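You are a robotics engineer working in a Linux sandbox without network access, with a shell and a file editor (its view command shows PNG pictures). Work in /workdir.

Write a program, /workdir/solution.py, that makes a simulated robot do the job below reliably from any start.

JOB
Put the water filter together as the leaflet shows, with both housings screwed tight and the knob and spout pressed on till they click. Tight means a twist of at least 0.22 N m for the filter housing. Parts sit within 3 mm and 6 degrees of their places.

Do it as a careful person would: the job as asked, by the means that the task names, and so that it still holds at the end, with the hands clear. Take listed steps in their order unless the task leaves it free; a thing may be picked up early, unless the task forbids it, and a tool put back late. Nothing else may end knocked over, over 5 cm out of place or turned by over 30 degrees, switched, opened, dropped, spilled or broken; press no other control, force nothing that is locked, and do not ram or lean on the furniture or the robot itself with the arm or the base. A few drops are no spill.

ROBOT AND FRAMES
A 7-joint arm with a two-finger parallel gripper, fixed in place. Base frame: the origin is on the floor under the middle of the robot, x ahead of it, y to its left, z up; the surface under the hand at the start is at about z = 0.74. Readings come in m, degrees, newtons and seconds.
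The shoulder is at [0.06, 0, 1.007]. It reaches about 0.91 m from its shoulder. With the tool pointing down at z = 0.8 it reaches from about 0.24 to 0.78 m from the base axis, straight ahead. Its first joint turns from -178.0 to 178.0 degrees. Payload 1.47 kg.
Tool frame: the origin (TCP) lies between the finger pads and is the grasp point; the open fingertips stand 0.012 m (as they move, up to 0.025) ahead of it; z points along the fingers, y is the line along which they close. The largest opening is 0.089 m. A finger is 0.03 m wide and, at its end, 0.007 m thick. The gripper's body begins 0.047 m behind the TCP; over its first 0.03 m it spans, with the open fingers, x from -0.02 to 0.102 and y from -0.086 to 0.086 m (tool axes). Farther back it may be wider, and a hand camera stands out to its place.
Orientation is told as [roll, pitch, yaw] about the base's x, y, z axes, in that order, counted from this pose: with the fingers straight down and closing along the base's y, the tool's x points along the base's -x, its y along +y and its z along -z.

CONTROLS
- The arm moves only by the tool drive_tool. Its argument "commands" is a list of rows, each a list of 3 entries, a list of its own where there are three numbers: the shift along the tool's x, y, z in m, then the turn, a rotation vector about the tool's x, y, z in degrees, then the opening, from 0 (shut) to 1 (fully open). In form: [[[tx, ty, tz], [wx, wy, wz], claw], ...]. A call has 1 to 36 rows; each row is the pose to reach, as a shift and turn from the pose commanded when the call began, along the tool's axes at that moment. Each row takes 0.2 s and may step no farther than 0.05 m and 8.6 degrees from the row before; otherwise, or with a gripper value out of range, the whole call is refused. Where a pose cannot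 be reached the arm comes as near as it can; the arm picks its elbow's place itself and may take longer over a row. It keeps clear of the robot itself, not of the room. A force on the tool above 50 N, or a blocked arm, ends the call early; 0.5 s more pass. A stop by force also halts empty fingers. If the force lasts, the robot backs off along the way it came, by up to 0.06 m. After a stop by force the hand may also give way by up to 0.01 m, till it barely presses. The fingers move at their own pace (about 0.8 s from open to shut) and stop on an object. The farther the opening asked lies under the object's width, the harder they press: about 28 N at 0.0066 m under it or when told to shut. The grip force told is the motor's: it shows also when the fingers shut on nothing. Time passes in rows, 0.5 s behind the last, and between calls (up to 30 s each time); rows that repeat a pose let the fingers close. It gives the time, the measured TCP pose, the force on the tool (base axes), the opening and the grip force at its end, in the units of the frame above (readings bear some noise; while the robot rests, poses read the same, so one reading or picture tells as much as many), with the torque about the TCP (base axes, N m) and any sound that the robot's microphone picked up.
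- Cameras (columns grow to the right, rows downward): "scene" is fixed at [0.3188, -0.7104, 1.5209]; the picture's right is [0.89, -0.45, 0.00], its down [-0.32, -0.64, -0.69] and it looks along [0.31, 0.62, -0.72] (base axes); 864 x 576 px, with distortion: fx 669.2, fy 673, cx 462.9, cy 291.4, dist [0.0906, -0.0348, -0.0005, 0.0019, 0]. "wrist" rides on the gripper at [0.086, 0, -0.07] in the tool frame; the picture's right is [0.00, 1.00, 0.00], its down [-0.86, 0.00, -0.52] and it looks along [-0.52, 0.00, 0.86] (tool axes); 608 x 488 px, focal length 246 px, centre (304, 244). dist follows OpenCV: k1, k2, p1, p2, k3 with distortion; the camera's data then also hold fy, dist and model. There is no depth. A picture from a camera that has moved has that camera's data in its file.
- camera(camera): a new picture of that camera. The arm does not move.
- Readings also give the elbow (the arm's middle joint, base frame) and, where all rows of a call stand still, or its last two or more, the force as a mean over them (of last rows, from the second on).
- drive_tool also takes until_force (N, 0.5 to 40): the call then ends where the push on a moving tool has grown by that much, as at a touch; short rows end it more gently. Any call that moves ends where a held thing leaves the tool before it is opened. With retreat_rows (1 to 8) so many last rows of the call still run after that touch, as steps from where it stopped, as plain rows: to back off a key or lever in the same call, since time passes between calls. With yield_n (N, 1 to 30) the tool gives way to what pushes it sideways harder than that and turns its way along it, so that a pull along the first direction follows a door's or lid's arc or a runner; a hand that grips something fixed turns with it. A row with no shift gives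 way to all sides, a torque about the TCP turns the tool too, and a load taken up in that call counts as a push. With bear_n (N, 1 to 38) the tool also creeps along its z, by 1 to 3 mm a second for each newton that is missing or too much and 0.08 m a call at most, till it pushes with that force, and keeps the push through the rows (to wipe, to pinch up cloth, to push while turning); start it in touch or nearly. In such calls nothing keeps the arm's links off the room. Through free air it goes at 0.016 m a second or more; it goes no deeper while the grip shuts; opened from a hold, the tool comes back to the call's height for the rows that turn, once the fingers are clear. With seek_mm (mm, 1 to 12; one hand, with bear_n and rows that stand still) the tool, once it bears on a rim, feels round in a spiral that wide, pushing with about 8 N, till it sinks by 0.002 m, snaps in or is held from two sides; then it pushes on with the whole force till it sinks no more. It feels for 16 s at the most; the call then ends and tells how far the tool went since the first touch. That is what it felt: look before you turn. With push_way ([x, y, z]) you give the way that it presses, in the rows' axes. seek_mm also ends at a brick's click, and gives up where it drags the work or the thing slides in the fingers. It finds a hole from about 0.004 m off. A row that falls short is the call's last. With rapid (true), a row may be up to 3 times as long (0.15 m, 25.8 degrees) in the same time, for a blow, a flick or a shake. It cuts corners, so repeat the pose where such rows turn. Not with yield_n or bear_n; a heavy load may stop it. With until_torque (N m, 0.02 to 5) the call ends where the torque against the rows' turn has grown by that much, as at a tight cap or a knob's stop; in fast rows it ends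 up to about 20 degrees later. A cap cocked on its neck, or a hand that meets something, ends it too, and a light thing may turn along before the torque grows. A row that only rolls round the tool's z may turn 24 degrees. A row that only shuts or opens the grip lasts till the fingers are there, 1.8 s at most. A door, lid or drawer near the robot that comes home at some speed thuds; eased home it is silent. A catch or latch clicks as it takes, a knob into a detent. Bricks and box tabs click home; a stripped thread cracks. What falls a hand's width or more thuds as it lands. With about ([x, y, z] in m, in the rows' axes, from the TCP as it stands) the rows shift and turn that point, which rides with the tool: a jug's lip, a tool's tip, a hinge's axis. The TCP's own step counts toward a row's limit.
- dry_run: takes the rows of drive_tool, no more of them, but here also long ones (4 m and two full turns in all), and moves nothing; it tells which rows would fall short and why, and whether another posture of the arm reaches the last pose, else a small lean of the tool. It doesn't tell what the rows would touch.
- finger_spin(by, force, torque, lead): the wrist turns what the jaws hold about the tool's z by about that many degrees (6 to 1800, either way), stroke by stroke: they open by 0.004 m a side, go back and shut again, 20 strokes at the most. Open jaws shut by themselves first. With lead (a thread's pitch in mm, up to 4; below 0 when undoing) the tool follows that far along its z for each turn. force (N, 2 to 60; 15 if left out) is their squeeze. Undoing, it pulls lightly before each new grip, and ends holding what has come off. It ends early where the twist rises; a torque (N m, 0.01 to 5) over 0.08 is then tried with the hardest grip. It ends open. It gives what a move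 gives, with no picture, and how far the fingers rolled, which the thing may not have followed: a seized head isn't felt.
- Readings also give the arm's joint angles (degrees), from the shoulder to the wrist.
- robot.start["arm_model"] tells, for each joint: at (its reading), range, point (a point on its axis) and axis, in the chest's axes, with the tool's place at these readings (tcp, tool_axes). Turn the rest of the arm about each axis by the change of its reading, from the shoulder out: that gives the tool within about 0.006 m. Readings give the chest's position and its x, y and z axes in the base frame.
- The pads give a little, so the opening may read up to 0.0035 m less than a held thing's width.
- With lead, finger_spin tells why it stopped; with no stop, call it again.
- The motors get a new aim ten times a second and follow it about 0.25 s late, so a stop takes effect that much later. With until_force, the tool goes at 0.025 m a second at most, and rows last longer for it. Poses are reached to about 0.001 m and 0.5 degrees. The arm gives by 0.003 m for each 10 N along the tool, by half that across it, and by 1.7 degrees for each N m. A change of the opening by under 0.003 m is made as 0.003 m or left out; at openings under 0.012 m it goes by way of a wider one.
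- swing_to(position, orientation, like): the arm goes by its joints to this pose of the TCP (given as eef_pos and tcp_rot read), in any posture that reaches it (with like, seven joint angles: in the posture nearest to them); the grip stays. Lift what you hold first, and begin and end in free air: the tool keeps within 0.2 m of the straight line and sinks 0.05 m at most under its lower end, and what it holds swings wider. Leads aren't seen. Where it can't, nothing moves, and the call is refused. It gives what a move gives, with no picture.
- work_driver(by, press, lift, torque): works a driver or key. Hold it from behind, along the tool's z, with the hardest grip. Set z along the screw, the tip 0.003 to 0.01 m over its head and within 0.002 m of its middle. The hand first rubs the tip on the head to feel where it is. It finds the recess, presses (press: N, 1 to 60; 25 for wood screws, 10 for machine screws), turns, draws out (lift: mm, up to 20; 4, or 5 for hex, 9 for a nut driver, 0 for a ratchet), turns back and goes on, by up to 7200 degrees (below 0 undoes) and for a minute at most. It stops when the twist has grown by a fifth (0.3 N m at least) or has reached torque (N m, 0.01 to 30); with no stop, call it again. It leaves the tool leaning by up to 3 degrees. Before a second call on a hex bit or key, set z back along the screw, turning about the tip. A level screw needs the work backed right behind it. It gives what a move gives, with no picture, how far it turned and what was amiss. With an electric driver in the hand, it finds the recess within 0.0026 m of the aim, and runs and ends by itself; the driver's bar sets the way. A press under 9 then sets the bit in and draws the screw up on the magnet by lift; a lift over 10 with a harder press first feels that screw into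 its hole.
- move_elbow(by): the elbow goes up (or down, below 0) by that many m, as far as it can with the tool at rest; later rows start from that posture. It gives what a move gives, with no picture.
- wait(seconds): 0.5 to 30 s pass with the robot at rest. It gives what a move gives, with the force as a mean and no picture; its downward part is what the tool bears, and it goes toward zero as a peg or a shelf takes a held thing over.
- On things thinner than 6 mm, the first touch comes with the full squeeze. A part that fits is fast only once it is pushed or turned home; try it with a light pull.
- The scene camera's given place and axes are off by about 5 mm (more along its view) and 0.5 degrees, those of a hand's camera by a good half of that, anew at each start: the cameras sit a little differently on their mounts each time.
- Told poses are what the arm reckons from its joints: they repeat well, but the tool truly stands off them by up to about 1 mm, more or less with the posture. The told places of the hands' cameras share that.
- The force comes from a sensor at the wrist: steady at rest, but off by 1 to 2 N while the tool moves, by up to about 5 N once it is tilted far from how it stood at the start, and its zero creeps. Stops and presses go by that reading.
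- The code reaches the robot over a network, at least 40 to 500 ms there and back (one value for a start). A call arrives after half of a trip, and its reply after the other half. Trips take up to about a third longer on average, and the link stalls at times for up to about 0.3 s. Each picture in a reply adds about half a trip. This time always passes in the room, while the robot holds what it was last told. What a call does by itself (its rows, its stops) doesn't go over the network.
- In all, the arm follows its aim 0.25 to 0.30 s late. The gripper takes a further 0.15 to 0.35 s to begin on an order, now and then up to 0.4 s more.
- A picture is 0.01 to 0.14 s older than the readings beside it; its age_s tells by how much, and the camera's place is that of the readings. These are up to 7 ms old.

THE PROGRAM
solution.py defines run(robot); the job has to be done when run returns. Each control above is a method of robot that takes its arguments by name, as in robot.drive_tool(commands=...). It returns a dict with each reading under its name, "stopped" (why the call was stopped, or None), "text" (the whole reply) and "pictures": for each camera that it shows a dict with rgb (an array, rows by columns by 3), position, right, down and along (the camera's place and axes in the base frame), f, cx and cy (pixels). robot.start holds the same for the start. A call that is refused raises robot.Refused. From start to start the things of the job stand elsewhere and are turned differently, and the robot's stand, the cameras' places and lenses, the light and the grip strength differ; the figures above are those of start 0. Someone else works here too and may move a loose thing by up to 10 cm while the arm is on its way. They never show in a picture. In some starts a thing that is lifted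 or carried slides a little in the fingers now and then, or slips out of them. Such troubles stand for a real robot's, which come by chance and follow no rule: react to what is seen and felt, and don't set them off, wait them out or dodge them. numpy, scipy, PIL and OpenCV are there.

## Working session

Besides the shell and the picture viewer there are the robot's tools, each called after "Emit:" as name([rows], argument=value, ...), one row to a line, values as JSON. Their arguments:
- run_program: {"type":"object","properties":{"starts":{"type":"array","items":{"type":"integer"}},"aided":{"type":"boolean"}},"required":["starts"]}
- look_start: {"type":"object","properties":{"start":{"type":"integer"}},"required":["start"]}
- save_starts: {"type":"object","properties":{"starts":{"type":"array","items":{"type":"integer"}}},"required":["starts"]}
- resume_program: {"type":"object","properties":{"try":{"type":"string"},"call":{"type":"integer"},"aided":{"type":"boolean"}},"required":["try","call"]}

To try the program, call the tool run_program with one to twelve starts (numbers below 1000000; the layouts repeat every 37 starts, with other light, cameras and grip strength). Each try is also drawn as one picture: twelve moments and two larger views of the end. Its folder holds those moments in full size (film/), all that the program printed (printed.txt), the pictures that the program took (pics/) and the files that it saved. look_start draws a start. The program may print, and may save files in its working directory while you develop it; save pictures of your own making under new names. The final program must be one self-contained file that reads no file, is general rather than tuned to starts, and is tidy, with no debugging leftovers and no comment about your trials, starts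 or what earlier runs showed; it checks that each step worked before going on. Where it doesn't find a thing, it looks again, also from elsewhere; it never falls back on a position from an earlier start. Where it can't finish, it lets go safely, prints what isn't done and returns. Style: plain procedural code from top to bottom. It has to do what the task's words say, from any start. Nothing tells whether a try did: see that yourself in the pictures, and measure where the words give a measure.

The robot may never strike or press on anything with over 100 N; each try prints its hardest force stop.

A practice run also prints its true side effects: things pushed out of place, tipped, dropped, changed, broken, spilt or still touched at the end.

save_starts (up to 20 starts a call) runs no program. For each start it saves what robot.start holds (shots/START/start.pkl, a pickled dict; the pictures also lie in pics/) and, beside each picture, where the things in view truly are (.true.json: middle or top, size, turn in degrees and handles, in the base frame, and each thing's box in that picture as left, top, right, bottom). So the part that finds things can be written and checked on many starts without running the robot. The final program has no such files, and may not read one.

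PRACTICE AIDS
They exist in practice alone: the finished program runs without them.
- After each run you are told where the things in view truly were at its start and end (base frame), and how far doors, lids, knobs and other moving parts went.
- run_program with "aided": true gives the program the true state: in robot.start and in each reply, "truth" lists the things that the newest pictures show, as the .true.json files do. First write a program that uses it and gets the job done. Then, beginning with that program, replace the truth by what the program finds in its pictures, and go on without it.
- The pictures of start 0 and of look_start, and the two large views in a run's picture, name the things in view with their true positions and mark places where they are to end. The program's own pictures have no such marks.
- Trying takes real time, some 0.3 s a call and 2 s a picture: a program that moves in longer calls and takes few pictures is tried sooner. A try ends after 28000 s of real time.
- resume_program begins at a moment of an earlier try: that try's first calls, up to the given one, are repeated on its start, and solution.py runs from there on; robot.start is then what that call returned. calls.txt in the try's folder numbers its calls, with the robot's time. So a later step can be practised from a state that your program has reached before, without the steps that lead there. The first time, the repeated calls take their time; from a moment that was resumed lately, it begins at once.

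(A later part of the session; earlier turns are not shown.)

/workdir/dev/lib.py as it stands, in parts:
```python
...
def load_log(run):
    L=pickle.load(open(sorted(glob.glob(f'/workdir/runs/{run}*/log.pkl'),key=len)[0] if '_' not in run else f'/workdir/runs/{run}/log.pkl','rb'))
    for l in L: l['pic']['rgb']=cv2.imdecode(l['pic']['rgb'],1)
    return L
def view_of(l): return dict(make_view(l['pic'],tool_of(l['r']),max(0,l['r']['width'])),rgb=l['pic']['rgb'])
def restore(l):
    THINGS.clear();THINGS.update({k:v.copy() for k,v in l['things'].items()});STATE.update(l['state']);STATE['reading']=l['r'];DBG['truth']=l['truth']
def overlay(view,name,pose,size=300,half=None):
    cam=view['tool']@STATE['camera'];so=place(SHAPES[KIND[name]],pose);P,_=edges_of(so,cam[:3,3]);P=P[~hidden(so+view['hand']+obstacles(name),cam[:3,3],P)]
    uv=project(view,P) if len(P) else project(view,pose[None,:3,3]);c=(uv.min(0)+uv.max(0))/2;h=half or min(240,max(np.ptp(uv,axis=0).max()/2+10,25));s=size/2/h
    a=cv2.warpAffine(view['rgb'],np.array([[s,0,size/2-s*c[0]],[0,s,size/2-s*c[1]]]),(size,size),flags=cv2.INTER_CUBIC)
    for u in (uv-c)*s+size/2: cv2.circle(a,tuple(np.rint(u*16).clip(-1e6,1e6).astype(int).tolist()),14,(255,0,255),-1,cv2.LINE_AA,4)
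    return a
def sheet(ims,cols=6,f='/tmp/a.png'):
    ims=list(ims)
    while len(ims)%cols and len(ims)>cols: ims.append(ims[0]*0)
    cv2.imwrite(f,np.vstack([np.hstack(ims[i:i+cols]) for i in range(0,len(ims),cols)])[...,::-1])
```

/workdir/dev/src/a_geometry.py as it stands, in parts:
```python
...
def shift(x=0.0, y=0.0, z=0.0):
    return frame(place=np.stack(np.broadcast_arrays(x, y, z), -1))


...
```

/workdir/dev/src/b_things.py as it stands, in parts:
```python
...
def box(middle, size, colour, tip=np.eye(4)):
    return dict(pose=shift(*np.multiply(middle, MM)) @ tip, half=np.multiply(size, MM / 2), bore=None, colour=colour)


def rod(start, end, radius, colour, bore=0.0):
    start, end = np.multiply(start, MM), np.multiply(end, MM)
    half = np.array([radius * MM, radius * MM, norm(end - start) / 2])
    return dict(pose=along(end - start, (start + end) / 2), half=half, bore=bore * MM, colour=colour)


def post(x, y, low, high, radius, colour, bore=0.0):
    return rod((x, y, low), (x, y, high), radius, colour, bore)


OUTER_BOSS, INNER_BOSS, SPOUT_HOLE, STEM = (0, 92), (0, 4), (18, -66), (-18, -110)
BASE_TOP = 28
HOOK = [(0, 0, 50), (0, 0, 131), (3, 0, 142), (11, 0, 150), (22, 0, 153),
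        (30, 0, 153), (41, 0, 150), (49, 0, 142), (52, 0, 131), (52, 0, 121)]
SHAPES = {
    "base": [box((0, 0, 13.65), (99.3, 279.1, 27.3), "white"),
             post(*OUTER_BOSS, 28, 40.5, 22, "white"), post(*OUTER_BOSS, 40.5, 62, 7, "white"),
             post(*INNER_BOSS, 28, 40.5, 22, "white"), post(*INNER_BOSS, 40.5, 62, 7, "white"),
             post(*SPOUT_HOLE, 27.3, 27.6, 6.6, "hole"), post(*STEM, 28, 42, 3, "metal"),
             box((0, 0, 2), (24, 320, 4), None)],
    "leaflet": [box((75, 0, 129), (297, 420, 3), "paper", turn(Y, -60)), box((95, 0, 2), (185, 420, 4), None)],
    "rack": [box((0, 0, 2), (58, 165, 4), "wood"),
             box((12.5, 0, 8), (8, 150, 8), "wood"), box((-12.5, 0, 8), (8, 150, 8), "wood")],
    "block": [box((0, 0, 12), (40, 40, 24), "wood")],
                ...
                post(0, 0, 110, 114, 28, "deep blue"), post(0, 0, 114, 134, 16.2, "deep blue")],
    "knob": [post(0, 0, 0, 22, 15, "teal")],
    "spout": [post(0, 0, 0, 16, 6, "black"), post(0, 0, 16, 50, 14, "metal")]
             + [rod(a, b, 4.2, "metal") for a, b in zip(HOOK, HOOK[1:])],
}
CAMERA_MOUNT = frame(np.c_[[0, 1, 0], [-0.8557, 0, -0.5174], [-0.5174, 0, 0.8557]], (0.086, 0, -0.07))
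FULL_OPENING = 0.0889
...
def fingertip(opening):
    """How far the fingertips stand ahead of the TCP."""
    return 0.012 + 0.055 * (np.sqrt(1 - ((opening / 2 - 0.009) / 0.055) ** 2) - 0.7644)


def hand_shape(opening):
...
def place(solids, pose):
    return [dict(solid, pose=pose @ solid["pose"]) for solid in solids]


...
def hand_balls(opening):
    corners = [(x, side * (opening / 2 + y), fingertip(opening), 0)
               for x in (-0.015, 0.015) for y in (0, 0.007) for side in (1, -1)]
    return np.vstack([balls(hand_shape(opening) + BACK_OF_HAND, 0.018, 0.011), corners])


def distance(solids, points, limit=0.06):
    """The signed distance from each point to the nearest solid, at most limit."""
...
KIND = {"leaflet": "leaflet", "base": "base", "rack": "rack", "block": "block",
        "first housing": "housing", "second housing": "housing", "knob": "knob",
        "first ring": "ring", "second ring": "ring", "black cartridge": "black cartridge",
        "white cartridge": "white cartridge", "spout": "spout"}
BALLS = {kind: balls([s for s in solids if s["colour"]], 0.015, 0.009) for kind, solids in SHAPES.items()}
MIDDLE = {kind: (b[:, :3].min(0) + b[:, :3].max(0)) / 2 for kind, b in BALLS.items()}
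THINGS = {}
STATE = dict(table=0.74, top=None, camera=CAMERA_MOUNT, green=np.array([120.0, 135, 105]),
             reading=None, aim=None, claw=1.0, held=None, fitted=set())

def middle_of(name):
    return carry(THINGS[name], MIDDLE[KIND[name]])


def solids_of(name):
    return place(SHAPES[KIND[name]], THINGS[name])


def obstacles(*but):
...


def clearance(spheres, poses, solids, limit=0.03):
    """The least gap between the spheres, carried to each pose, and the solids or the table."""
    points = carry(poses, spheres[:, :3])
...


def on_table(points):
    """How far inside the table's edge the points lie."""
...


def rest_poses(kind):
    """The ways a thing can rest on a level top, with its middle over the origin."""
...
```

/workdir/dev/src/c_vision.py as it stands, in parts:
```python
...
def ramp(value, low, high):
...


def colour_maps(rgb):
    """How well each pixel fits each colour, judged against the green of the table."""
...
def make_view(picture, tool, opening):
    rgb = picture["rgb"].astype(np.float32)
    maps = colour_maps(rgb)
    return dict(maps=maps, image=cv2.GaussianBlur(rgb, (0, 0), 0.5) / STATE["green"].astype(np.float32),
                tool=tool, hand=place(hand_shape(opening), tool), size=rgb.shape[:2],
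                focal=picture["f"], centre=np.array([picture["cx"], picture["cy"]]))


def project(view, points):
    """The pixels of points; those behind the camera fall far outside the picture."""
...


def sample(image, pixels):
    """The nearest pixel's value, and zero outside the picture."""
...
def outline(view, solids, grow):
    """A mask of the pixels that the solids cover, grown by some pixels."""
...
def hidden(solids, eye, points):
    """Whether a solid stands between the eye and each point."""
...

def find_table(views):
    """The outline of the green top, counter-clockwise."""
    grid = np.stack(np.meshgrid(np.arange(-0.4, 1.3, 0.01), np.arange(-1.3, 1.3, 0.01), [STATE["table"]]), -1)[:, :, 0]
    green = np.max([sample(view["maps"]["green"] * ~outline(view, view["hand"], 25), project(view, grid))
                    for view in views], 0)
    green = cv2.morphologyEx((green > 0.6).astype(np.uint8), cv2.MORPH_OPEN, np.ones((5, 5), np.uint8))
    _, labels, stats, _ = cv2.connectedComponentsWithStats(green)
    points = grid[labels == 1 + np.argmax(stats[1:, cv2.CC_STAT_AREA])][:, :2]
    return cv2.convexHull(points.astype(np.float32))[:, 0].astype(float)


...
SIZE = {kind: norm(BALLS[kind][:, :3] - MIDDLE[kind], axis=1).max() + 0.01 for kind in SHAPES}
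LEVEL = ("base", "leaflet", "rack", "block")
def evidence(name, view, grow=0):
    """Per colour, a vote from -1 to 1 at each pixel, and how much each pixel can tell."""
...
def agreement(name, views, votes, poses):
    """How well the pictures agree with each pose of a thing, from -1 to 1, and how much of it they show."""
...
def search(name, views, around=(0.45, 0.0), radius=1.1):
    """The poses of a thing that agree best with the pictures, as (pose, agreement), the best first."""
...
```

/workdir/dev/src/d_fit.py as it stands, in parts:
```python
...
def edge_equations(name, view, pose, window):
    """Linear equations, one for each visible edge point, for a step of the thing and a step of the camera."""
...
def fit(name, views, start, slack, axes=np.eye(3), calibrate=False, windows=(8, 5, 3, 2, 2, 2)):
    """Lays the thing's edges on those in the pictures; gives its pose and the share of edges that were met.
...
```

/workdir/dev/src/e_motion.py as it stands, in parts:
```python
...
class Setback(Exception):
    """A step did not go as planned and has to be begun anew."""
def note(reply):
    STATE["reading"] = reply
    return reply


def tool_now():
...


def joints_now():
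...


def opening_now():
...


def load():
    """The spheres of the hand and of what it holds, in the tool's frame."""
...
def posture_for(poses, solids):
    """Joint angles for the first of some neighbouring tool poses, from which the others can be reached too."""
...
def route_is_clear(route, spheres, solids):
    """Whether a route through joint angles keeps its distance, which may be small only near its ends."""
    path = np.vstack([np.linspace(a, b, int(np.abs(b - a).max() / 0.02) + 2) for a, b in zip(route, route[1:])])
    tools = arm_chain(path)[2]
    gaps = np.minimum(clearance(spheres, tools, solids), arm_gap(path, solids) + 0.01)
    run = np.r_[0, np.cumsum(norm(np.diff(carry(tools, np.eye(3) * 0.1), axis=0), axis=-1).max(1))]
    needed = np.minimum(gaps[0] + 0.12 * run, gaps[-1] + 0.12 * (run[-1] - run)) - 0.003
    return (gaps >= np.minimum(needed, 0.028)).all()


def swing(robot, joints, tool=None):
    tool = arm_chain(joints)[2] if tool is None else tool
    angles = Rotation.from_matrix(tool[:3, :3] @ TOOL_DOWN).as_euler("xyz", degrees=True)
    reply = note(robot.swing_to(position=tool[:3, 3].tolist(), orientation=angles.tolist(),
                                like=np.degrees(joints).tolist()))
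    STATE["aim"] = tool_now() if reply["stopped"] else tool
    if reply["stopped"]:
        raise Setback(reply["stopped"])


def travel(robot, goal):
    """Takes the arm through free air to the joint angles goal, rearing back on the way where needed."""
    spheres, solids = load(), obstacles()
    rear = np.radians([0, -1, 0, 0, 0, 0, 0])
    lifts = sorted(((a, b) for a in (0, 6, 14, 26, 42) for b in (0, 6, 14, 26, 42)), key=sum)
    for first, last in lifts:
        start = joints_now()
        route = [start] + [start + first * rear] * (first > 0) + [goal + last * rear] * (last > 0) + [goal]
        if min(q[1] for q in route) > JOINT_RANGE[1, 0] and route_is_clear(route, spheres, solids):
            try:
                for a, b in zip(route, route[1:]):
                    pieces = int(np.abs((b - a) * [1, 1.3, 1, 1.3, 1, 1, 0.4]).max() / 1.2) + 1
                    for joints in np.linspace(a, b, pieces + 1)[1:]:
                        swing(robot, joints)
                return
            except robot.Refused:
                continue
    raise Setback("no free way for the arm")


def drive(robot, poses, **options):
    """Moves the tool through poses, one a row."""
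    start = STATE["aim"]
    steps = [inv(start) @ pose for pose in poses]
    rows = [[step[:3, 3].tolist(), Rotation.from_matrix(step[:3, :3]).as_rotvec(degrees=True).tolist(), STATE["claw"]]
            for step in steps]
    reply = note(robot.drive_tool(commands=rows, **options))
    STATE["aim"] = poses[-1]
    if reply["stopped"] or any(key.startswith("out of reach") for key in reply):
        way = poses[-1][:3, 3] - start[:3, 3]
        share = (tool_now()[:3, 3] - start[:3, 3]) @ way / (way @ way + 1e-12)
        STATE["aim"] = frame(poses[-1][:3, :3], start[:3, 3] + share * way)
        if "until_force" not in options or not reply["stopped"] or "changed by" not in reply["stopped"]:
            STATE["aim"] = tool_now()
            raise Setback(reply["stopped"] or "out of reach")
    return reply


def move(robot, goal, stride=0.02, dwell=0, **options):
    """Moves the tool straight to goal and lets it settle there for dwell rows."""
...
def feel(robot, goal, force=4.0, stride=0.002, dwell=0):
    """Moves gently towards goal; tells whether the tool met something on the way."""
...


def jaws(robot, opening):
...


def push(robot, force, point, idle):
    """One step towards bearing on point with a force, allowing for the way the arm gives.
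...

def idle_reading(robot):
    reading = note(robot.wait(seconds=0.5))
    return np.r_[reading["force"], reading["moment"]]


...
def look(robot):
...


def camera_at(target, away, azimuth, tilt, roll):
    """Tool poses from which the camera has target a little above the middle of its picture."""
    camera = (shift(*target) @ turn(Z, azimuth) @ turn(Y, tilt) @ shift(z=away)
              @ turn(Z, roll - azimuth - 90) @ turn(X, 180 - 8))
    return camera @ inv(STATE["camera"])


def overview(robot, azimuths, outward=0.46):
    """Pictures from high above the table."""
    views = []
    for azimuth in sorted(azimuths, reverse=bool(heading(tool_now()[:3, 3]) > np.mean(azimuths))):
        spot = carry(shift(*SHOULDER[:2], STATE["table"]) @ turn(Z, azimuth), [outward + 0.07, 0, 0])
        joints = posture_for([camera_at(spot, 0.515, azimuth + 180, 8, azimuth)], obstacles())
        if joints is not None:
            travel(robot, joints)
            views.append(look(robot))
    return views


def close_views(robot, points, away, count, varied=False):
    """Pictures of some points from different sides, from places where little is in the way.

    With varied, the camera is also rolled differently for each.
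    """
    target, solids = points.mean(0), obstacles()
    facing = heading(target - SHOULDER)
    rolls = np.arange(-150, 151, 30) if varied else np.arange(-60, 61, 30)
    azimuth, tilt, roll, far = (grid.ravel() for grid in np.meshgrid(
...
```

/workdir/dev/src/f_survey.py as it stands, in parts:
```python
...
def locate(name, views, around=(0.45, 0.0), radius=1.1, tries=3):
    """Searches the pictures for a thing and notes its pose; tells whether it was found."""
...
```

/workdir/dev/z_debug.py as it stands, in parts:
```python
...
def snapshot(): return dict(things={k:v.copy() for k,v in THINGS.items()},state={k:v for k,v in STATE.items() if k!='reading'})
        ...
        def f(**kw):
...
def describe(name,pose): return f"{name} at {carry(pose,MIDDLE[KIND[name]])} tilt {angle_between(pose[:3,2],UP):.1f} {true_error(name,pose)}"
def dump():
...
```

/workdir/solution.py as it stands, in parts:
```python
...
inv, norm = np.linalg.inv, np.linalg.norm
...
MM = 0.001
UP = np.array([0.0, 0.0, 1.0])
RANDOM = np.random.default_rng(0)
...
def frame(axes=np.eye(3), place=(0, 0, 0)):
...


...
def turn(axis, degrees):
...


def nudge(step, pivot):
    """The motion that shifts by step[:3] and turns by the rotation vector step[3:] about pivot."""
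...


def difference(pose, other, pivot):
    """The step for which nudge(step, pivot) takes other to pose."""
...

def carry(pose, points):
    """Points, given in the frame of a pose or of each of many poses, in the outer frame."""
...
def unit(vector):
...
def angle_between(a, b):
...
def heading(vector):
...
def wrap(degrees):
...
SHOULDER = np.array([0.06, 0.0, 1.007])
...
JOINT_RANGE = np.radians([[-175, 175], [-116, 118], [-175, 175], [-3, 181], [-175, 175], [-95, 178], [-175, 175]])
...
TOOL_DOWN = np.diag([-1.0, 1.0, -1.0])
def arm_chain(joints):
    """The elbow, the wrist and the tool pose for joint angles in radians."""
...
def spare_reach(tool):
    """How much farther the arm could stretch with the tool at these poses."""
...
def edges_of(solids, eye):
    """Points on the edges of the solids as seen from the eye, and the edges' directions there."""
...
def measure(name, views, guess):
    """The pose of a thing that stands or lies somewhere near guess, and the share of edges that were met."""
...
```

View /tmp/a.png

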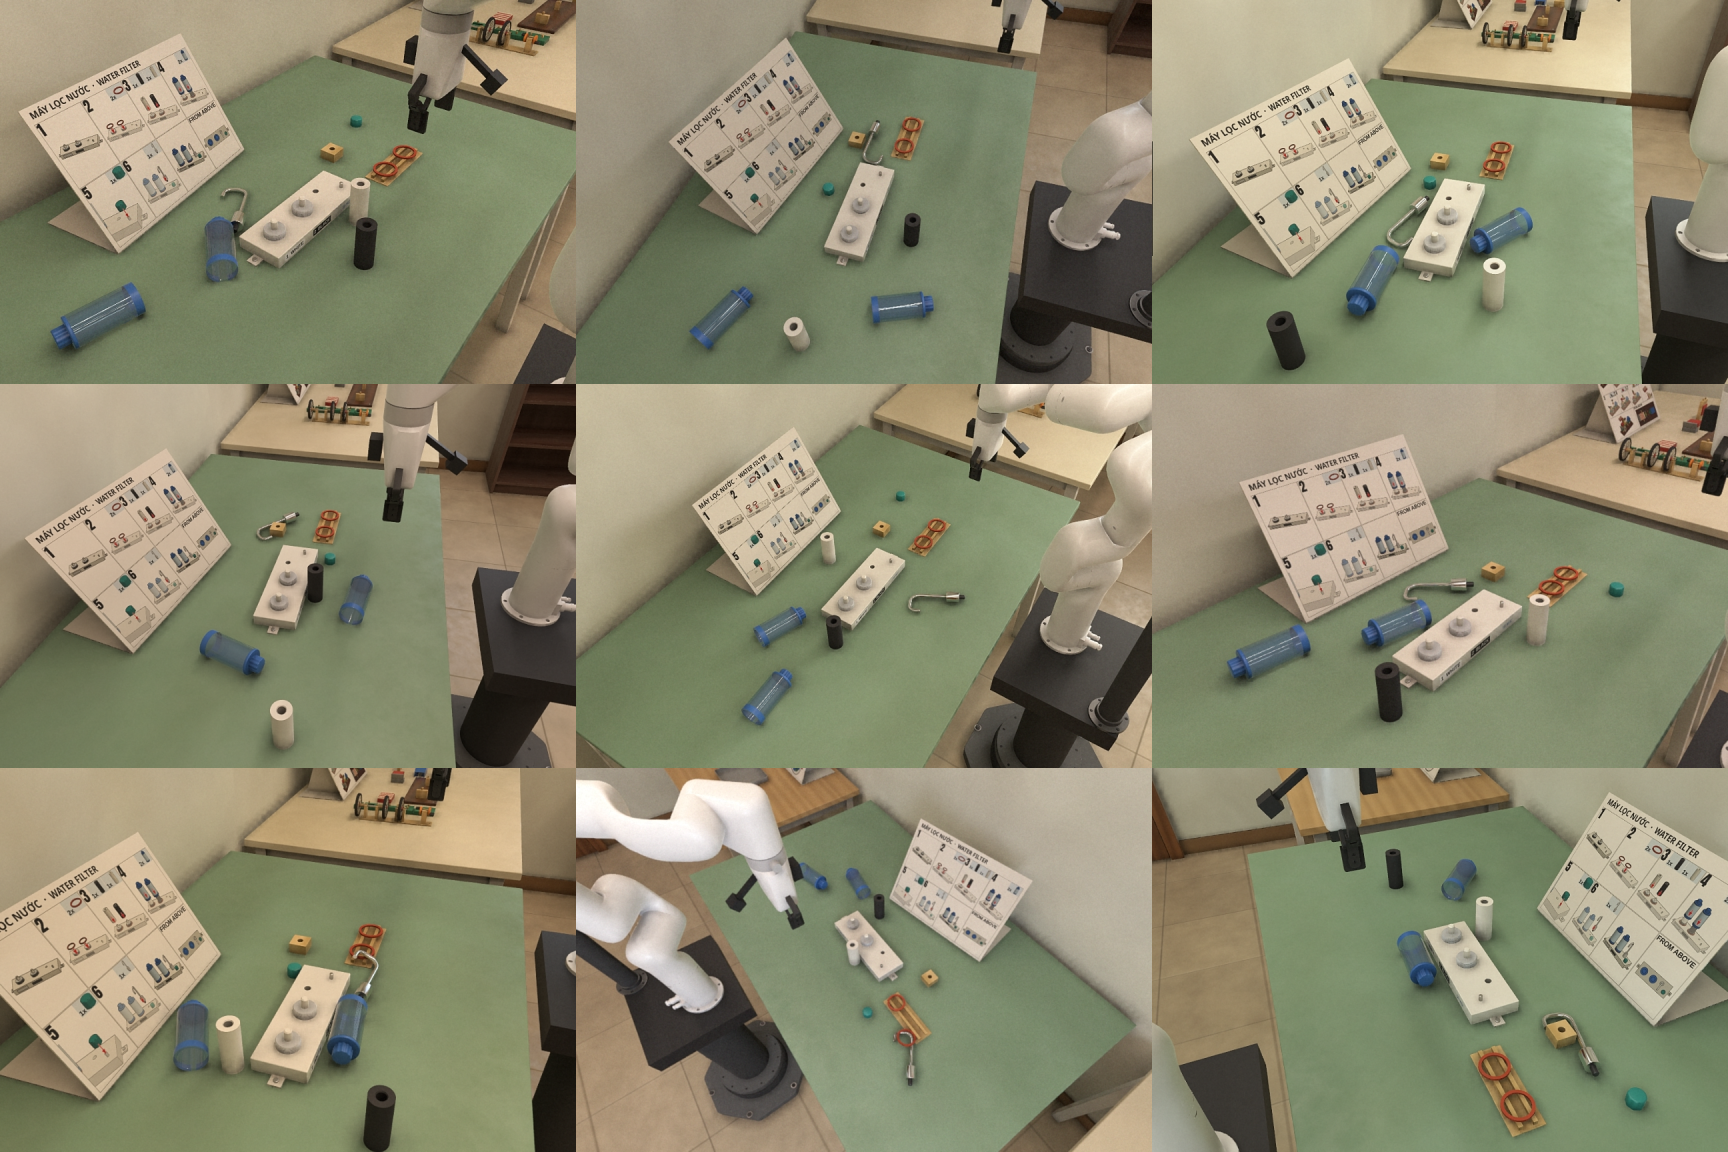

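```bash
cd /workdir; cat > /tmp/t1.py <<'E'
exec(open('/workdir/dev/lib.py').read())
from scipy.optimize import minimize
D={}
for run in ('016_start0','016_start5','016_start18','016_start21'):
    L=load_log(run);restore(L[-1])
    for n in ('spout','knob','rack','block'):
        ls=[l for l in L if l.get('for')==n];V=[view_of(l) for l in ls]
        locate(n,V,middle_of(n),0.15);D[run,n]=(V,snapshot(),sum([l['truth'] for l in ls],[]))
pickle.dump(D,open('/tmp/D.pkl','wb'))
ims=[]
for (run,n),(V,s,tr) in D.items():
    THINGS.clear();THINGS.update(s['things']);STATE.update(s['state'])
    if n in('spout','knob') and run!='016_start21': ims+=[overlay(v,n,THINGS[n],440) for v in V[:2]]
sheet(ims,4)
E
python3 /tmp/t1.py
```

```text
(no output)
```

View /tmp/a.png

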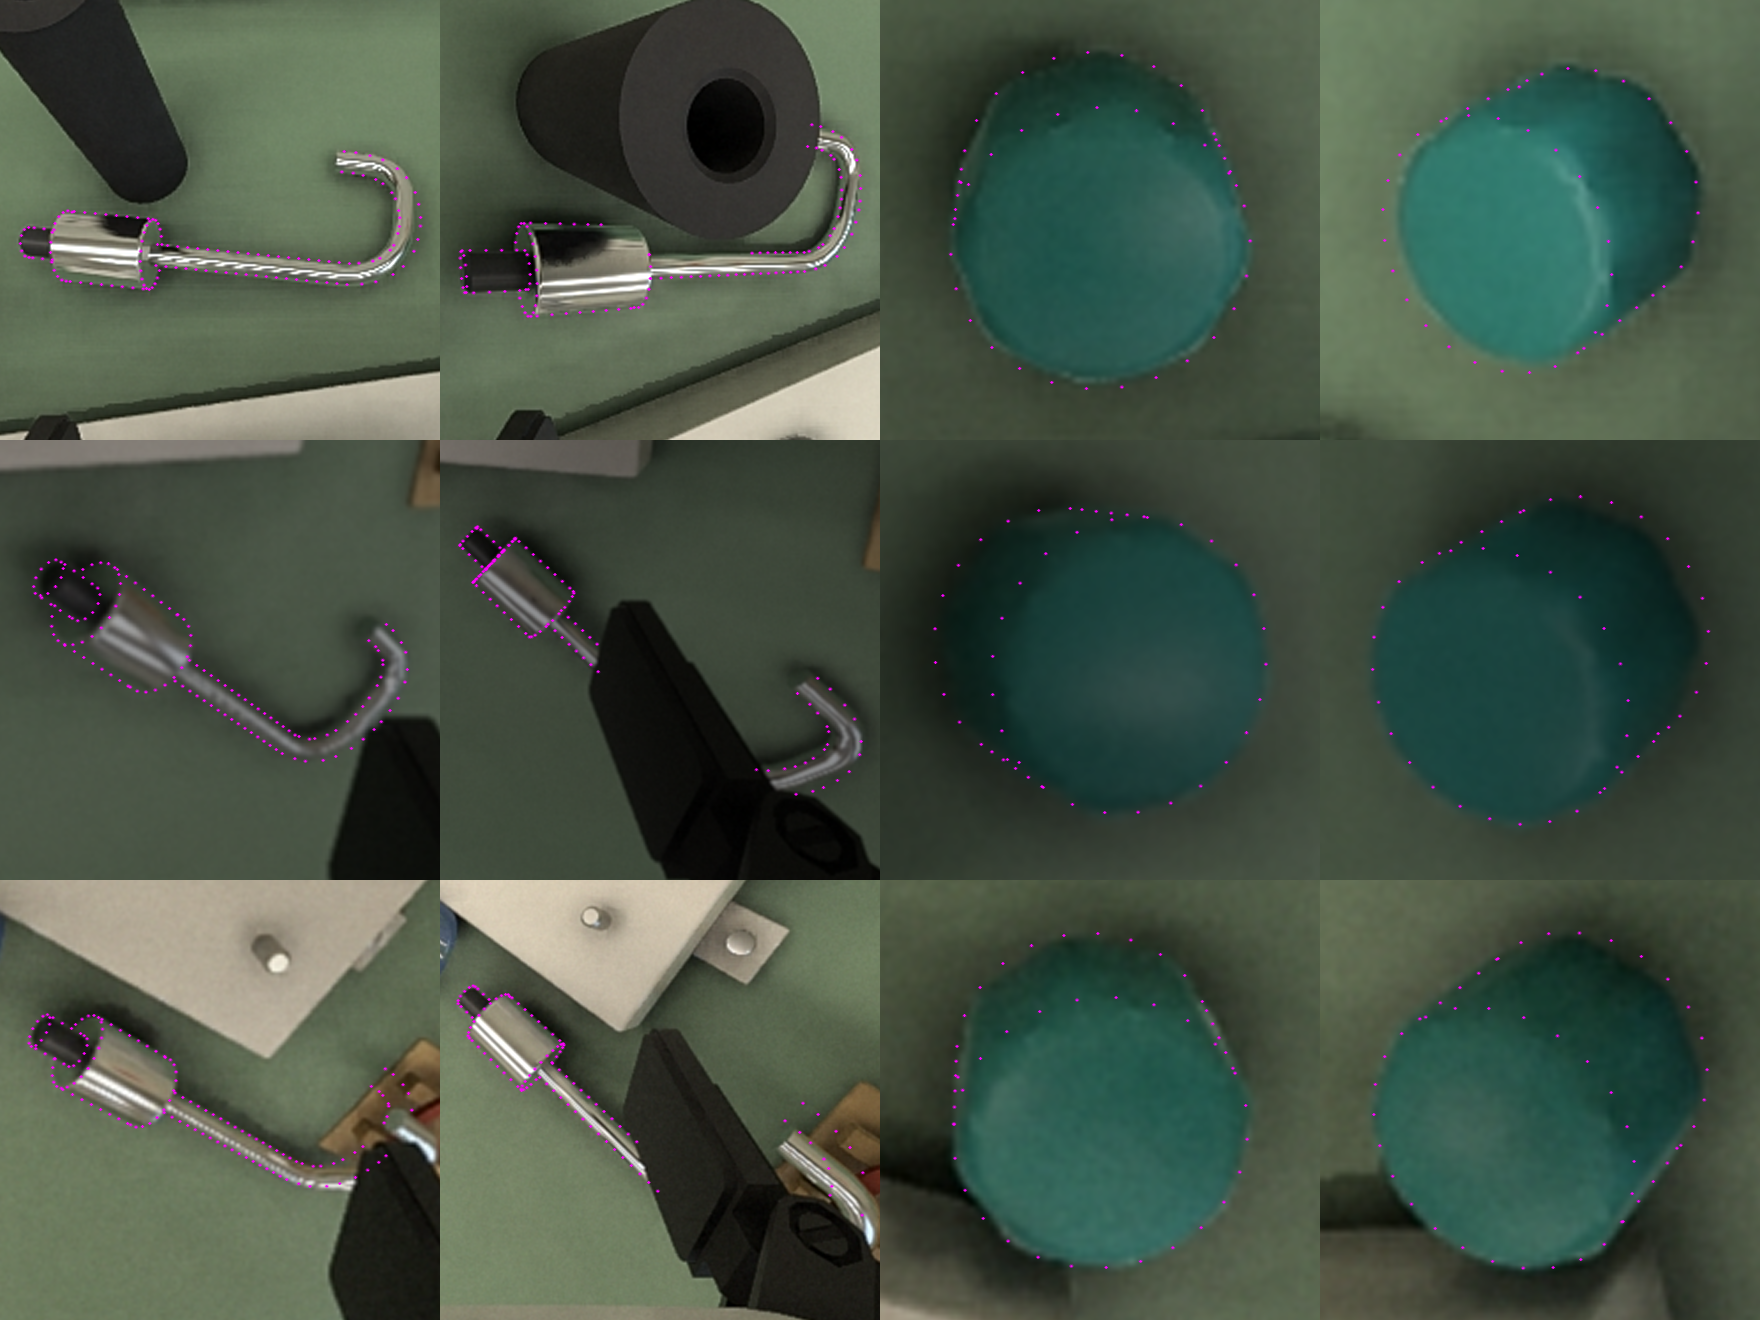

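```bash
cd /workdir; cat > /tmp/t2.py <<'E'
exec(open('/workdir/dev/lib.py').read())
D=pickle.load(open('/tmp/D.pkl','rb'))
def spout(p):
    h,r,w,e,t,c0,c1,cr,pr=p
    a=np.radians([0,30,60,90])
    H=[(0,0,c1)]+[(r-r*np.cos(x),0,h-r+r*np.sin(x)) for x in a]+[(w-r+r*np.sin(x),0,h-r+r*np.cos(x)) for x in a]+[(w,0,e)]
    return [post(0,0,0,c0,pr,'black'),post(0,0,c0,c1,cr,'metal')]+[rod(a,b,t,'metal') for a,b in zip(H,H[1:])]
def knob(p): return [post(0,0,0,p[0],p[1],'teal')]
def rack(p): return [box((0,0,p[5]/2),(p[0],p[1],p[5]),'wood'),box((p[2],0,8),(p[3],p[4],8),'wood'),box((-p[2],0,8),(p[3],p[4],8),'wood')]
def score(n,f,p,runs,slack,show=False):
    SHAPES[n]=f(p);tot=[]
    for run in runs:
        V,s,tr=D[run,n];THINGS.clear();THINGS.update(s['things']);STATE.update(s['state']);DBG['truth']=tr
        st=THINGS[n]
        if n=='knob': st=shift(*middle_of(n)[:2],STATE['table'])
        T,met=fit(n,V,st,slack,windows=(3,2,2))
        e=[edge_equations(n,v,T,2) for v in V];o=np.concatenate([x[1] for x in e]);tr_=np.concatenate([x[2] for x in e])
        tot.append((tr_/(1+(o/.6)**2)).mean())
        if show: print('   ',run,round(met,2),describe(n,T),'foot',T[:3,3]-[0,0,STATE['table']],'x',T[:3,0])
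    return np.mean(tot)
def opt(n,f,p,runs,slack,steps):
    p=np.array(p,float);b=score(n,f,p,runs,slack)
    for k in (1,1,.5,.5):
        for i in range(len(p)):
            for sg in (1,-1):
                while True:
                    q=p.copy();q[i]+=sg*k*steps[i];v=score(n,f,q,runs,slack)
                    if v>b+1e-4: p,b=q,v
                    else: break
    print(n,p,b);score(n,f,p,runs,slack,True)
R=['016_start0','016_start5','016_start18','016_start21']
opt('spout',spout,[150,18,52,121,4,16,50,14,6],R[:2],(6,6,4,6,6,10),[1.5,2,1,2,.3,1,1,.4,.4])
opt('knob',knob,[20,14.5],R,(3,3,.05,.02,.02,3),[1,.4])
opt('rack',rack,[58,168,12.5,8,150,4],R,(10,10,.1,.01,.01,10),[2,3,1,1,4,1])
E
python3 /tmp/t2.py
```

```text
Traceback (most recent call last):
  File "/tmp/t2.py", line 32, in <module>
    opt('spout',spout,[150,18,52,121,4,16,50,14,6],R[:2],(6,6,4,6,6,10),[1.5,2,1,2,.3,1,1,.4,.4])
    ~~~^^^^^^^^^^^^^^^^^^^^^^^^^^^^^^^^^^^^^^^^^^^^^^^^^^^^^^^^^^^^^^^^^^^^^^^^^^^^^^^^^^^^^^^^^^
  File "/tmp/t2.py", line 27, in opt
    q=p.copy();q[i]+=sg*k*steps[i];v=score(n,f,q,runs,slack)
                                     ~~~~~^^^^^^^^^^^^^^^^^^
  File "/tmp/t2.py", line 16, in score
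    T,met=fit(n,V,st,slack,windows=(3,2,2))
          ~~~^^^^^^^^^^^^^^^^^^^^^^^^^^^^^^
  File "<string>", line 622, in fit
  File "<string>", line 591, in edge_equations
  File "<string>", line 553, in edges_of
numpy.linalg.LinAlgError: Singular matrix
```

```bash
cd /workdir; sed -i 's/for a,b in zip(H,H\[1:\])\]/for a,b in zip(H,H[1:]) if norm(np.subtract(a,b))>.1]/' /tmp/t2.py; python3 /tmp/t2.py
```

```text
spout [150.    23.    54.   127.     3.55  15.    50.    13.     5.8 ] 0.5514743108873523
    016_start0 0.73 spout at [ 0.7711 -0.083   0.7502] tilt 93.2 err [-0.2 -0.9 -0.5] true tilt 94 yaw -67.0 foot [0.7652 0.0002 0.017 ] x [ 0.9675 -0.2355 -0.0923]
    016_start5 0.62 spout at [ 0.473  -0.098   0.7517] tilt 93.3 err [ 0.1 -1.2  0.7] true tilt 94 yaw -93.0 foot [ 0.5036 -0.0203  0.0162] x [ 0.7705 -0.6374 -0.007 ]
knob [19.5 14.9] 0.5588206180320883
    016_start0 0.74 knob at [ 0.7358 -0.2076  0.7508] tilt 0.0 err [-0.2  0.4 -0.2] true tilt 0 yaw 24.0 foot [ 0.7358 -0.2076 -0.    ] x [ 1.  0. -0.]
    016_start5 0.63 knob at [ 0.7947 -0.1463  0.7512] tilt 0.0 err [-0.3 -0.3  0.2] true tilt 0 yaw 158.0 foot [ 0.7947 -0.1463 -0.    ] x [ 1. -0. -0.]
    016_start18 0.68 knob at [0.6596 0.2161 0.7517] tilt 0.0 err [-0.4  1.1  0.7] true tilt 0 yaw 75.0 foot [0.6596 0.2161 0.    ] x [ 1. -0.  0.]
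    016_start21 0.7 knob at [ 0.4486 -0.3599  0.7513] tilt 0.0 err [1.6 1.1 0.3] true tilt 0 yaw 9.0 foot [ 0.4486 -0.3599  0.    ] x [1. 0. 0.]
rack [ 59.  169.5  13.    7.5 130.    2.5] 0.7227738587920568
    016_start0 0.85 rack at [ 0.5898 -0.3901  0.7448] tilt 0.0  foot [ 0.5898 -0.3901 -0.    ] x [-1.     -0.0022 -0.    ]
    016_start5 0.87 rack at [ 0.54   -0.2403  0.7449] tilt 0.0  foot [ 0.54   -0.2403 -0.0003] x [-1.      0.0026  0.    ]
    016_start18 0.88 rack at [0.5396 0.0605 0.7454] tilt 0.0  foot [ 0.5396  0.0605 -0.0003] x [ 1.      0.0025 -0.    ]
    016_start21 0.9 rack at [ 0.5413 -0.4398  0.7454] tilt 0.0  foot [ 0.5413 -0.4398  0.0001] x [-1.     -0.0031 -0.    ]
```

```bash
cd /workdir; df -h . | tail -1; du -sh runs/016_start0 runs; ls runs/016_start0 runs/016_start0/pics | head -24; head -8 runs/016_start0/calls.txt; grep -h -i "finger_spin" -A1 runs/*/calls.txt | head -8; grep -rh "twist" runs/*/printed.txt | head -5
```

```text
/dev/vda        252G  2.9G   79G   4% /
36M	runs/016_start0
482M	runs
runs/016_start0:
calls.txt
film
film.png
log.pkl
pics
printed.txt
solution.py

runs/016_start0/pics:
000_scene.json
000_scene.png
000_wrist.json
000_wrist.png
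003_wrist.json
003_wrist.png
007_wrist.json
007_wrist.png
010_wrist.json
010_wrist.png
014_wrist.json
014_wrist.png
020_wrist.json
020_wrist.png
1 3.5 s swing_to
2 4.7 s wait
3 4.8 s camera
4 6.3 s swing_to
5 7.4 s wait
6 7.5 s camera
7 9.9 s swing_to
8 11.0 s wait
95 179.0 s finger_spin
96 180.1 s wait
--
98 231.3 s finger_spin
99 232.4 s wait
--
101 245.6 s finger_spin
102 246.7 s wait
spin 245.6 [0.64, -0.0082, 0.9139] [-0.4, -0.2, 173.2] F [-0.1, -0.1, -0.3] M [0.01, -0.02, -0.01] w 0.0479 0.1 the twist at the wrist rose to the torque asked for fingers rolled=1.0 strokes=2
spin 260.4 [0.6399, -0.0081, 0.9138] [-0.2, 0.0, 155.2] F [0.0, 0.2, -0.2] M [-0.04, -0.02, -0.01] w 0.0475 0.1 the twist at the wrist rose to the torque asked for fingers rolled=9.0 strokes=2
```

```bash
cd /workdir; python3 - <<'E'
import re
def sub(f,a,b):
    s=open(f).read();assert a in s,(f,a);open(f,'w').write(s.replace(a,b))
f='dev/src/b_things.py'
sub(f,'''HOOK = [(0, 0, 50), (0, 0, 131), (3, 0, 142), (11, 0, 150), (22, 0, 153),
        (30, 0, 153), (41, 0, 150), (49, 0, 142), (52, 0, 131), (52, 0, 121)]''','''HOOK = [(0, 0, 50), (0, 0, 127), (3, 0, 139), (11.5, 0, 147.3), (23, 0, 150.4),
        (30.5, 0, 150.4), (42, 0, 147.3), (50.5, 0, 139), (53.5, 0, 126.5)]''')
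sub(f,'''    "rack": [box((0, 0, 2), (58, 165, 4), "wood"),
             box((12.5, 0, 8), (8, 150, 8), "wood"), box((-12.5, 0, 8), (8, 150, 8), "wood")],''','''    "rack": [box((0, 0, 1.5), (59, 170, 3), "wood"),
             box((13, 0, 7.5), (7.5, 130, 9), "wood"), box((-13, 0, 7.5), (7.5, 130, 9), "wood")],''')
sub(f,'post(0, 0, 0, 22, 15, "teal")','post(0, 0, 0, 20, 14.9, "teal")')
sub(f,'''[post(0, 0, 0, 16, 6, "black"), post(0, 0, 16, 50, 14, "metal")]
             + [rod(a, b, 4.2, "metal")''','''[post(0, 0, 0, 15.5, 5.8, "black"), post(0, 0, 15.5, 50, 13.3, "metal")]
             + [rod(a, b, 3.8, "metal")''')
sub(f,'''             reading=None, aim=None, claw=1.0, held=None, fitted=set())''','''             lens=None, reading=None, aim=None, claw=1.0, clicks=0, held=None, grip=0.0, fitted=set())''')
sub(f,'''def solids_of(name):''','''def points_of(name):
    return carry(THINGS[name], BALLS[KIND[name]][:, :3])


def solids_of(name):''')
f='dev/src/c_vision.py'
sub(f,'''    maps = colour_maps(rgb)
    return dict(maps=maps, image=cv2.GaussianBlur(rgb, (0, 0), 0.5) / STATE["green"].astype(np.float32),
                tool=tool, hand=place(hand_shape(opening), tool), size=rgb.shape[:2],
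                focal=picture["f"], centre=np.array([picture["cx"], picture["cy"]]))''','''    maps = colour_maps(rgb)
    STATE["lens"] = dict(size=rgb.shape[:2], focal=picture["f"], centre=np.array([picture["cx"], picture["cy"]]))
    return dict(STATE["lens"], maps=maps, tool=tool, hand=place(hand_shape(opening), tool),
                image=cv2.GaussianBlur(rgb, (0, 0), 0.5) / STATE["green"].astype(np.float32))''')
sub(f,'''def find_table(views):''','''def share_shown(name, tools, opening):
    """How much of a thing the camera sees from each tool pose."""
    points = points_of(name)
    points = points[np.linspace(0, len(points) - 1, min(len(points), 14)).astype(int)]
    view = dict(STATE["lens"], tool=np.eye(4))
    free = sample(~outline(view, hand_shape(opening), 8), project(view, carry(inv(tools), points)))
    eyes = (tools @ STATE["camera"])[:, None, :3, 3]
    return (free & ~hidden(obstacles(name), eyes, points[None].repeat(len(tools), 0))).mean(1)


def find_table(views):''')
sub(f,'maps=maps, tool=tool, hand=','maps=maps, tool=tool, opening=opening, hand=')
sub(f,'''maps=maps, tool=tool, opening=opening, hand=place(hand_shape(opening), tool),''','''maps=maps, tool=tool, opening=opening, hand=place(hand_shape(opening), tool),''')
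f='dev/src/e_motion.py'
sub(f,'''    STATE["reading"] = reply
    return reply''','''    STATE["reading"] = reply
    STATE["clicks"] += any(sound in str(reply.get("heard")) for sound in ("snap", "click"))
    return reply''')
sub(f,'''    """Whether a route through joint angles keeps its distance, which may be small only near its ends."""''','''    """Whether a route through joint angles keeps its distance and height, which may be small only near its ends."""''')
sub(f,'''    needed = np.minimum(gaps[0] + 0.12 * run, gaps[-1] + 0.12 * (run[-1] - run)) - 0.003
    return (gaps >= np.minimum(needed, 0.028)).all()''','''    heights = (carry(tools, spheres[:, :3])[..., 2] - spheres[:, 3]).min(1) - STATE["table"]
    for value, slope, leeway, enough in ((gaps, 0.12, 0.003, 0.028), (heights, 0.35, 0.02, 0.11)):
        needed = np.minimum(value[0] + slope * run, value[-1] + slope * (run[-1] - run)) - leeway
        if (value < np.minimum(needed, enough)).any():
            return False
    return True''')
sub(f,'''def idle_reading(robot):
    reading = note(robot.wait(seconds=0.5))
    return np.r_[reading["force"], reading["moment"]]
''','''def rest(robot):
    """Lets the arm come to rest in free air; gives the force and torque that it reads there."""
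    reading = note(robot.wait(seconds=0.5))
    STATE["aim"] = tool_now()
    return np.r_[reading["force"], reading["moment"]]
''')
sub(f,'''    note(robot.wait(seconds=0.5))
    return make_view(''','''    rest(robot)
    return make_view(''')
s=open(f).read();i=s.index('def close_views')
s=s[:i]+'''def close_views(robot, name, target, away, count, varied=False):
    """Pictures of a thing, aimed at target, from different sides and from places where little is in the way.

    With varied, the camera is also rolled differently for each.
    """
    solids, facing = obstacles(), heading(target - SHOULDER)
    rolls = np.arange(-150, 151, 30) if varied else np.arange(-60, 61, 30)
    azimuth, tilt, roll, far = (grid.ravel() for grid in np.meshgrid(
        np.arange(0, 360, 30) + facing + RANDOM.uniform(-15, 15), [8, 22, 36, 50], rolls, [1, 1.3, 1.7]))
    tools = np.array([camera_at(target, away * f, a, t, facing + r) for a, t, r, f in zip(azimuth, tilt, roll, far)])
    usable = (spare_reach(tools) > 0.01) & (clearance(load(), tools, solids) > 0.025)
    tools, tilt, roll, far = tools[usable], tilt[usable], roll[usable], far[usable]
    eyes = (tools @ STATE["camera"])[:, :3, 3]
    cost = 1.2 * (far - 1) + (np.abs(tilt - 22) / 45) ** 2 + (0 if varied else 0.2 * (roll / 60) ** 2)
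    cost -= (1 if varied else 3) * share_shown(name, tools, opening_now())
    views = []
    for _ in range(60):
        if len(views) == count or not np.isfinite(cost).any():
            break
        best = np.argmin(cost + 0.5 * norm(tools[:, :3, 3] - tool_now()[:3, 3], axis=1))
        joints = posture_for([tools[best]], solids)
        cost[best] = np.inf
        if joints is not None and find_route(joints):
            travel(robot, joints)
            views.append(look(robot))
            cost += (1.0 if varied else 2.5) * ramp(-angle_between(eyes - target, eyes[best] - target), -50, 0) ** 1.5
            cost += varied * 1.2 * ramp(-np.abs(wrap(roll - roll[best])), -100, 0)
    return views


'''
i=s.index('def travel(');j=s.index('def drive(')
s=s[:i]+'''def find_route(goal):
    """A way through free air to the joint angles goal, on which the arm rears back where needed; or None."""
    spheres, solids, start = load(), obstacles(), joints_now()
    rear = np.radians([0, -1, 0, 0, 0, 0, 0])
    for first, last in sorted(((a, b) for a in (0, 6, 14, 26, 42) for b in (0, 6, 14, 26, 42)), key=sum):
        route = [start] + [start + first * rear] * (first > 0) + [goal + last * rear] * (last > 0) + [goal]
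        if min(q[1] for q in route) > JOINT_RANGE[1, 0] and route_is_clear(route, spheres, solids):
            return route
    return None


def travel(robot, goal):
    route = find_route(goal)
    if route is None:
        raise Setback("no free way for the arm")
    for a, b in zip(route, route[1:]):
        pieces = int(np.abs((b - a) * [1, 1.3, 1, 1.3, 1, 1, 0.4]).max() / 1.2) + 1
        for joints in np.linspace(a, b, pieces + 1)[1:]:
            swing(robot, joints)


'''+s[j:]
s=s.replace('''def swing(robot, joints, tool=None):
    tool = arm_chain(joints)[2] if tool is None else tool
''','''def swing(robot, joints):
    tool = arm_chain(joints)[2]
''')
s=s.replace("@ turn(X, 180 - 8))","@ turn(X, 180 - 12))")
s=s.replace("spot = carry(shift(*SHOULDER[:2], STATE[\"table\"]) @ turn(Z, azimuth), [outward + 0.07, 0, 0])","spot = carry(shift(*SHOULDER[:2], STATE[\"table\"]) @ turn(Z, azimuth), [outward, 0, 0])").replace("outward=0.46","outward=0.565").replace("camera_at(spot, 0.515, azimuth + 180, 8, azimuth)","camera_at(spot, 0.52, azimuth + 180, 12, azimuth)")
open(f,'w').write(s)
E
cat > dev/src/f_survey.py <<'E'
# ---------------------------------------------------------------- keeping track of the things

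SWEEPS = [((-48, -16, 16, 48), 0.565), ((-64, -32, 0, 32, 64), 0.64), ((-55, -20, 20, 55), 0.47)]


def locate(name, views, around=(0.45, 0.0), radius=1.1, hints=()):
    """Searches the pictures for a thing and notes its pose; tells whether it was found."""
    kind = KIND[name]
    THINGS.pop(name, None)
    found = search(name, views, around, radius)
    votes = [evidence(name, view) for view in views]
    best = 0.0
    for guess in list(hints) + [pose for pose, score in found[:3] if score > max(0.15, found[0][1] - 0.25)]:
        pose, met = measure(name, views, guess)
        score = agreement(name, views, votes, pose)[0]
        if score > 0.15 and met > (0.35 if kind == "spout" else 0.2) and met + 0.5 * score > best:
            THINGS[name], best = pose, met + 0.5 * score
    return name in THINGS


def keep_track(views, *but):
    """Corrects the poses of the loose things that the pictures show, and forgets those that are gone."""
    for name in [name for name in THINGS if name not in but + ("base",) and name not in STATE["fitted"]]:
        showing = [view for view in views if share_shown(name, view["tool"][None], view["opening"])[0] > 0.7]
        if showing:
            score, shown = agreement(name, showing, [evidence(name, view, 1) for view in showing], THINGS[name])
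            if shown > 0.4 and score < 0.25:
                locate(name, views, middle_of(name), 0.15)
            elif len(showing) > 1:
                pose, met = measure(name, showing, THINGS[name])
                if met > 0.5:
                    THINGS[name] = pose


def missing():
    held = STATE["held"][:1] if STATE["held"] else ()
    return [name for name in KIND if name not in THINGS and name not in held]


def find_missing(robot, wanted):
    """Looks over the whole table, again from elsewhere where needed, till the wanted thing is found."""
    for azimuths, outward in SWEEPS:
        if wanted in THINGS:
            return
        views = overview(robot, np.add(azimuths, RANDOM.uniform(-6, 6)), outward)
        keep_track(views)
        for name in missing():
            locate(name, views)
    if wanted not in THINGS:
        raise Setback(f"the {wanted} is nowhere to be seen")


def inspect(robot, name, hints=()):
    """Measures a thing from close by, and searches for it where it is not at its noted place."""
    for attempt in range(4):
        find_missing(robot, name)
        expected = middle_of(name)
        jaws(robot, FULL_OPENING)
        views = close_views(robot, name, expected, 0.13 + 0.8 * SIZE[KIND[name]], 2 + (attempt > 0))
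        found = views and locate(name, views, expected, 0.15, [THINGS[name], *hints])
        keep_track(views, name)
        if found and norm(middle_of(name) - expected) < 0.04:
            return
    raise Setback(f"the {name} could not be measured")


def calibrate(robot):
    """Measures the base from many sides, which also gives how the camera sits and how high the table is."""
    views, results = [], []
    for along_base, away in ((0.04, 0.17), (-0.07, 0.15)):
        views += close_views(robot, "base", carry(THINGS["base"], (0, along_base, 0.03)), away, 4, varied=True)
    for flip in (0, 180):
        STATE["camera"] = CAMERA_MOUNT
        pose, met = fit("base", views, THINGS["base"] @ turn(Z, flip), (15, 15, 5, 0.05, 0.05, 5), calibrate=True,
                        windows=(24, 16, 10, 6, 4, 3, 2, 2, 2))
        results.append((met, pose, STATE["camera"]))
    met, THINGS["base"], STATE["camera"] = max(results, key=lambda result: result[0])
    if met < 0.5:
        STATE["camera"] = CAMERA_MOUNT
        raise Setback("the base could not be measured")
    STATE["table"] = THINGS["base"][2, 3]
    return views


def survey(robot, azimuths, outward):
    """Finds the table, the base and everything around it."""
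    THINGS.clear()
    views = overview(robot, azimuths, outward)
    STATE["top"] = find_table(views)
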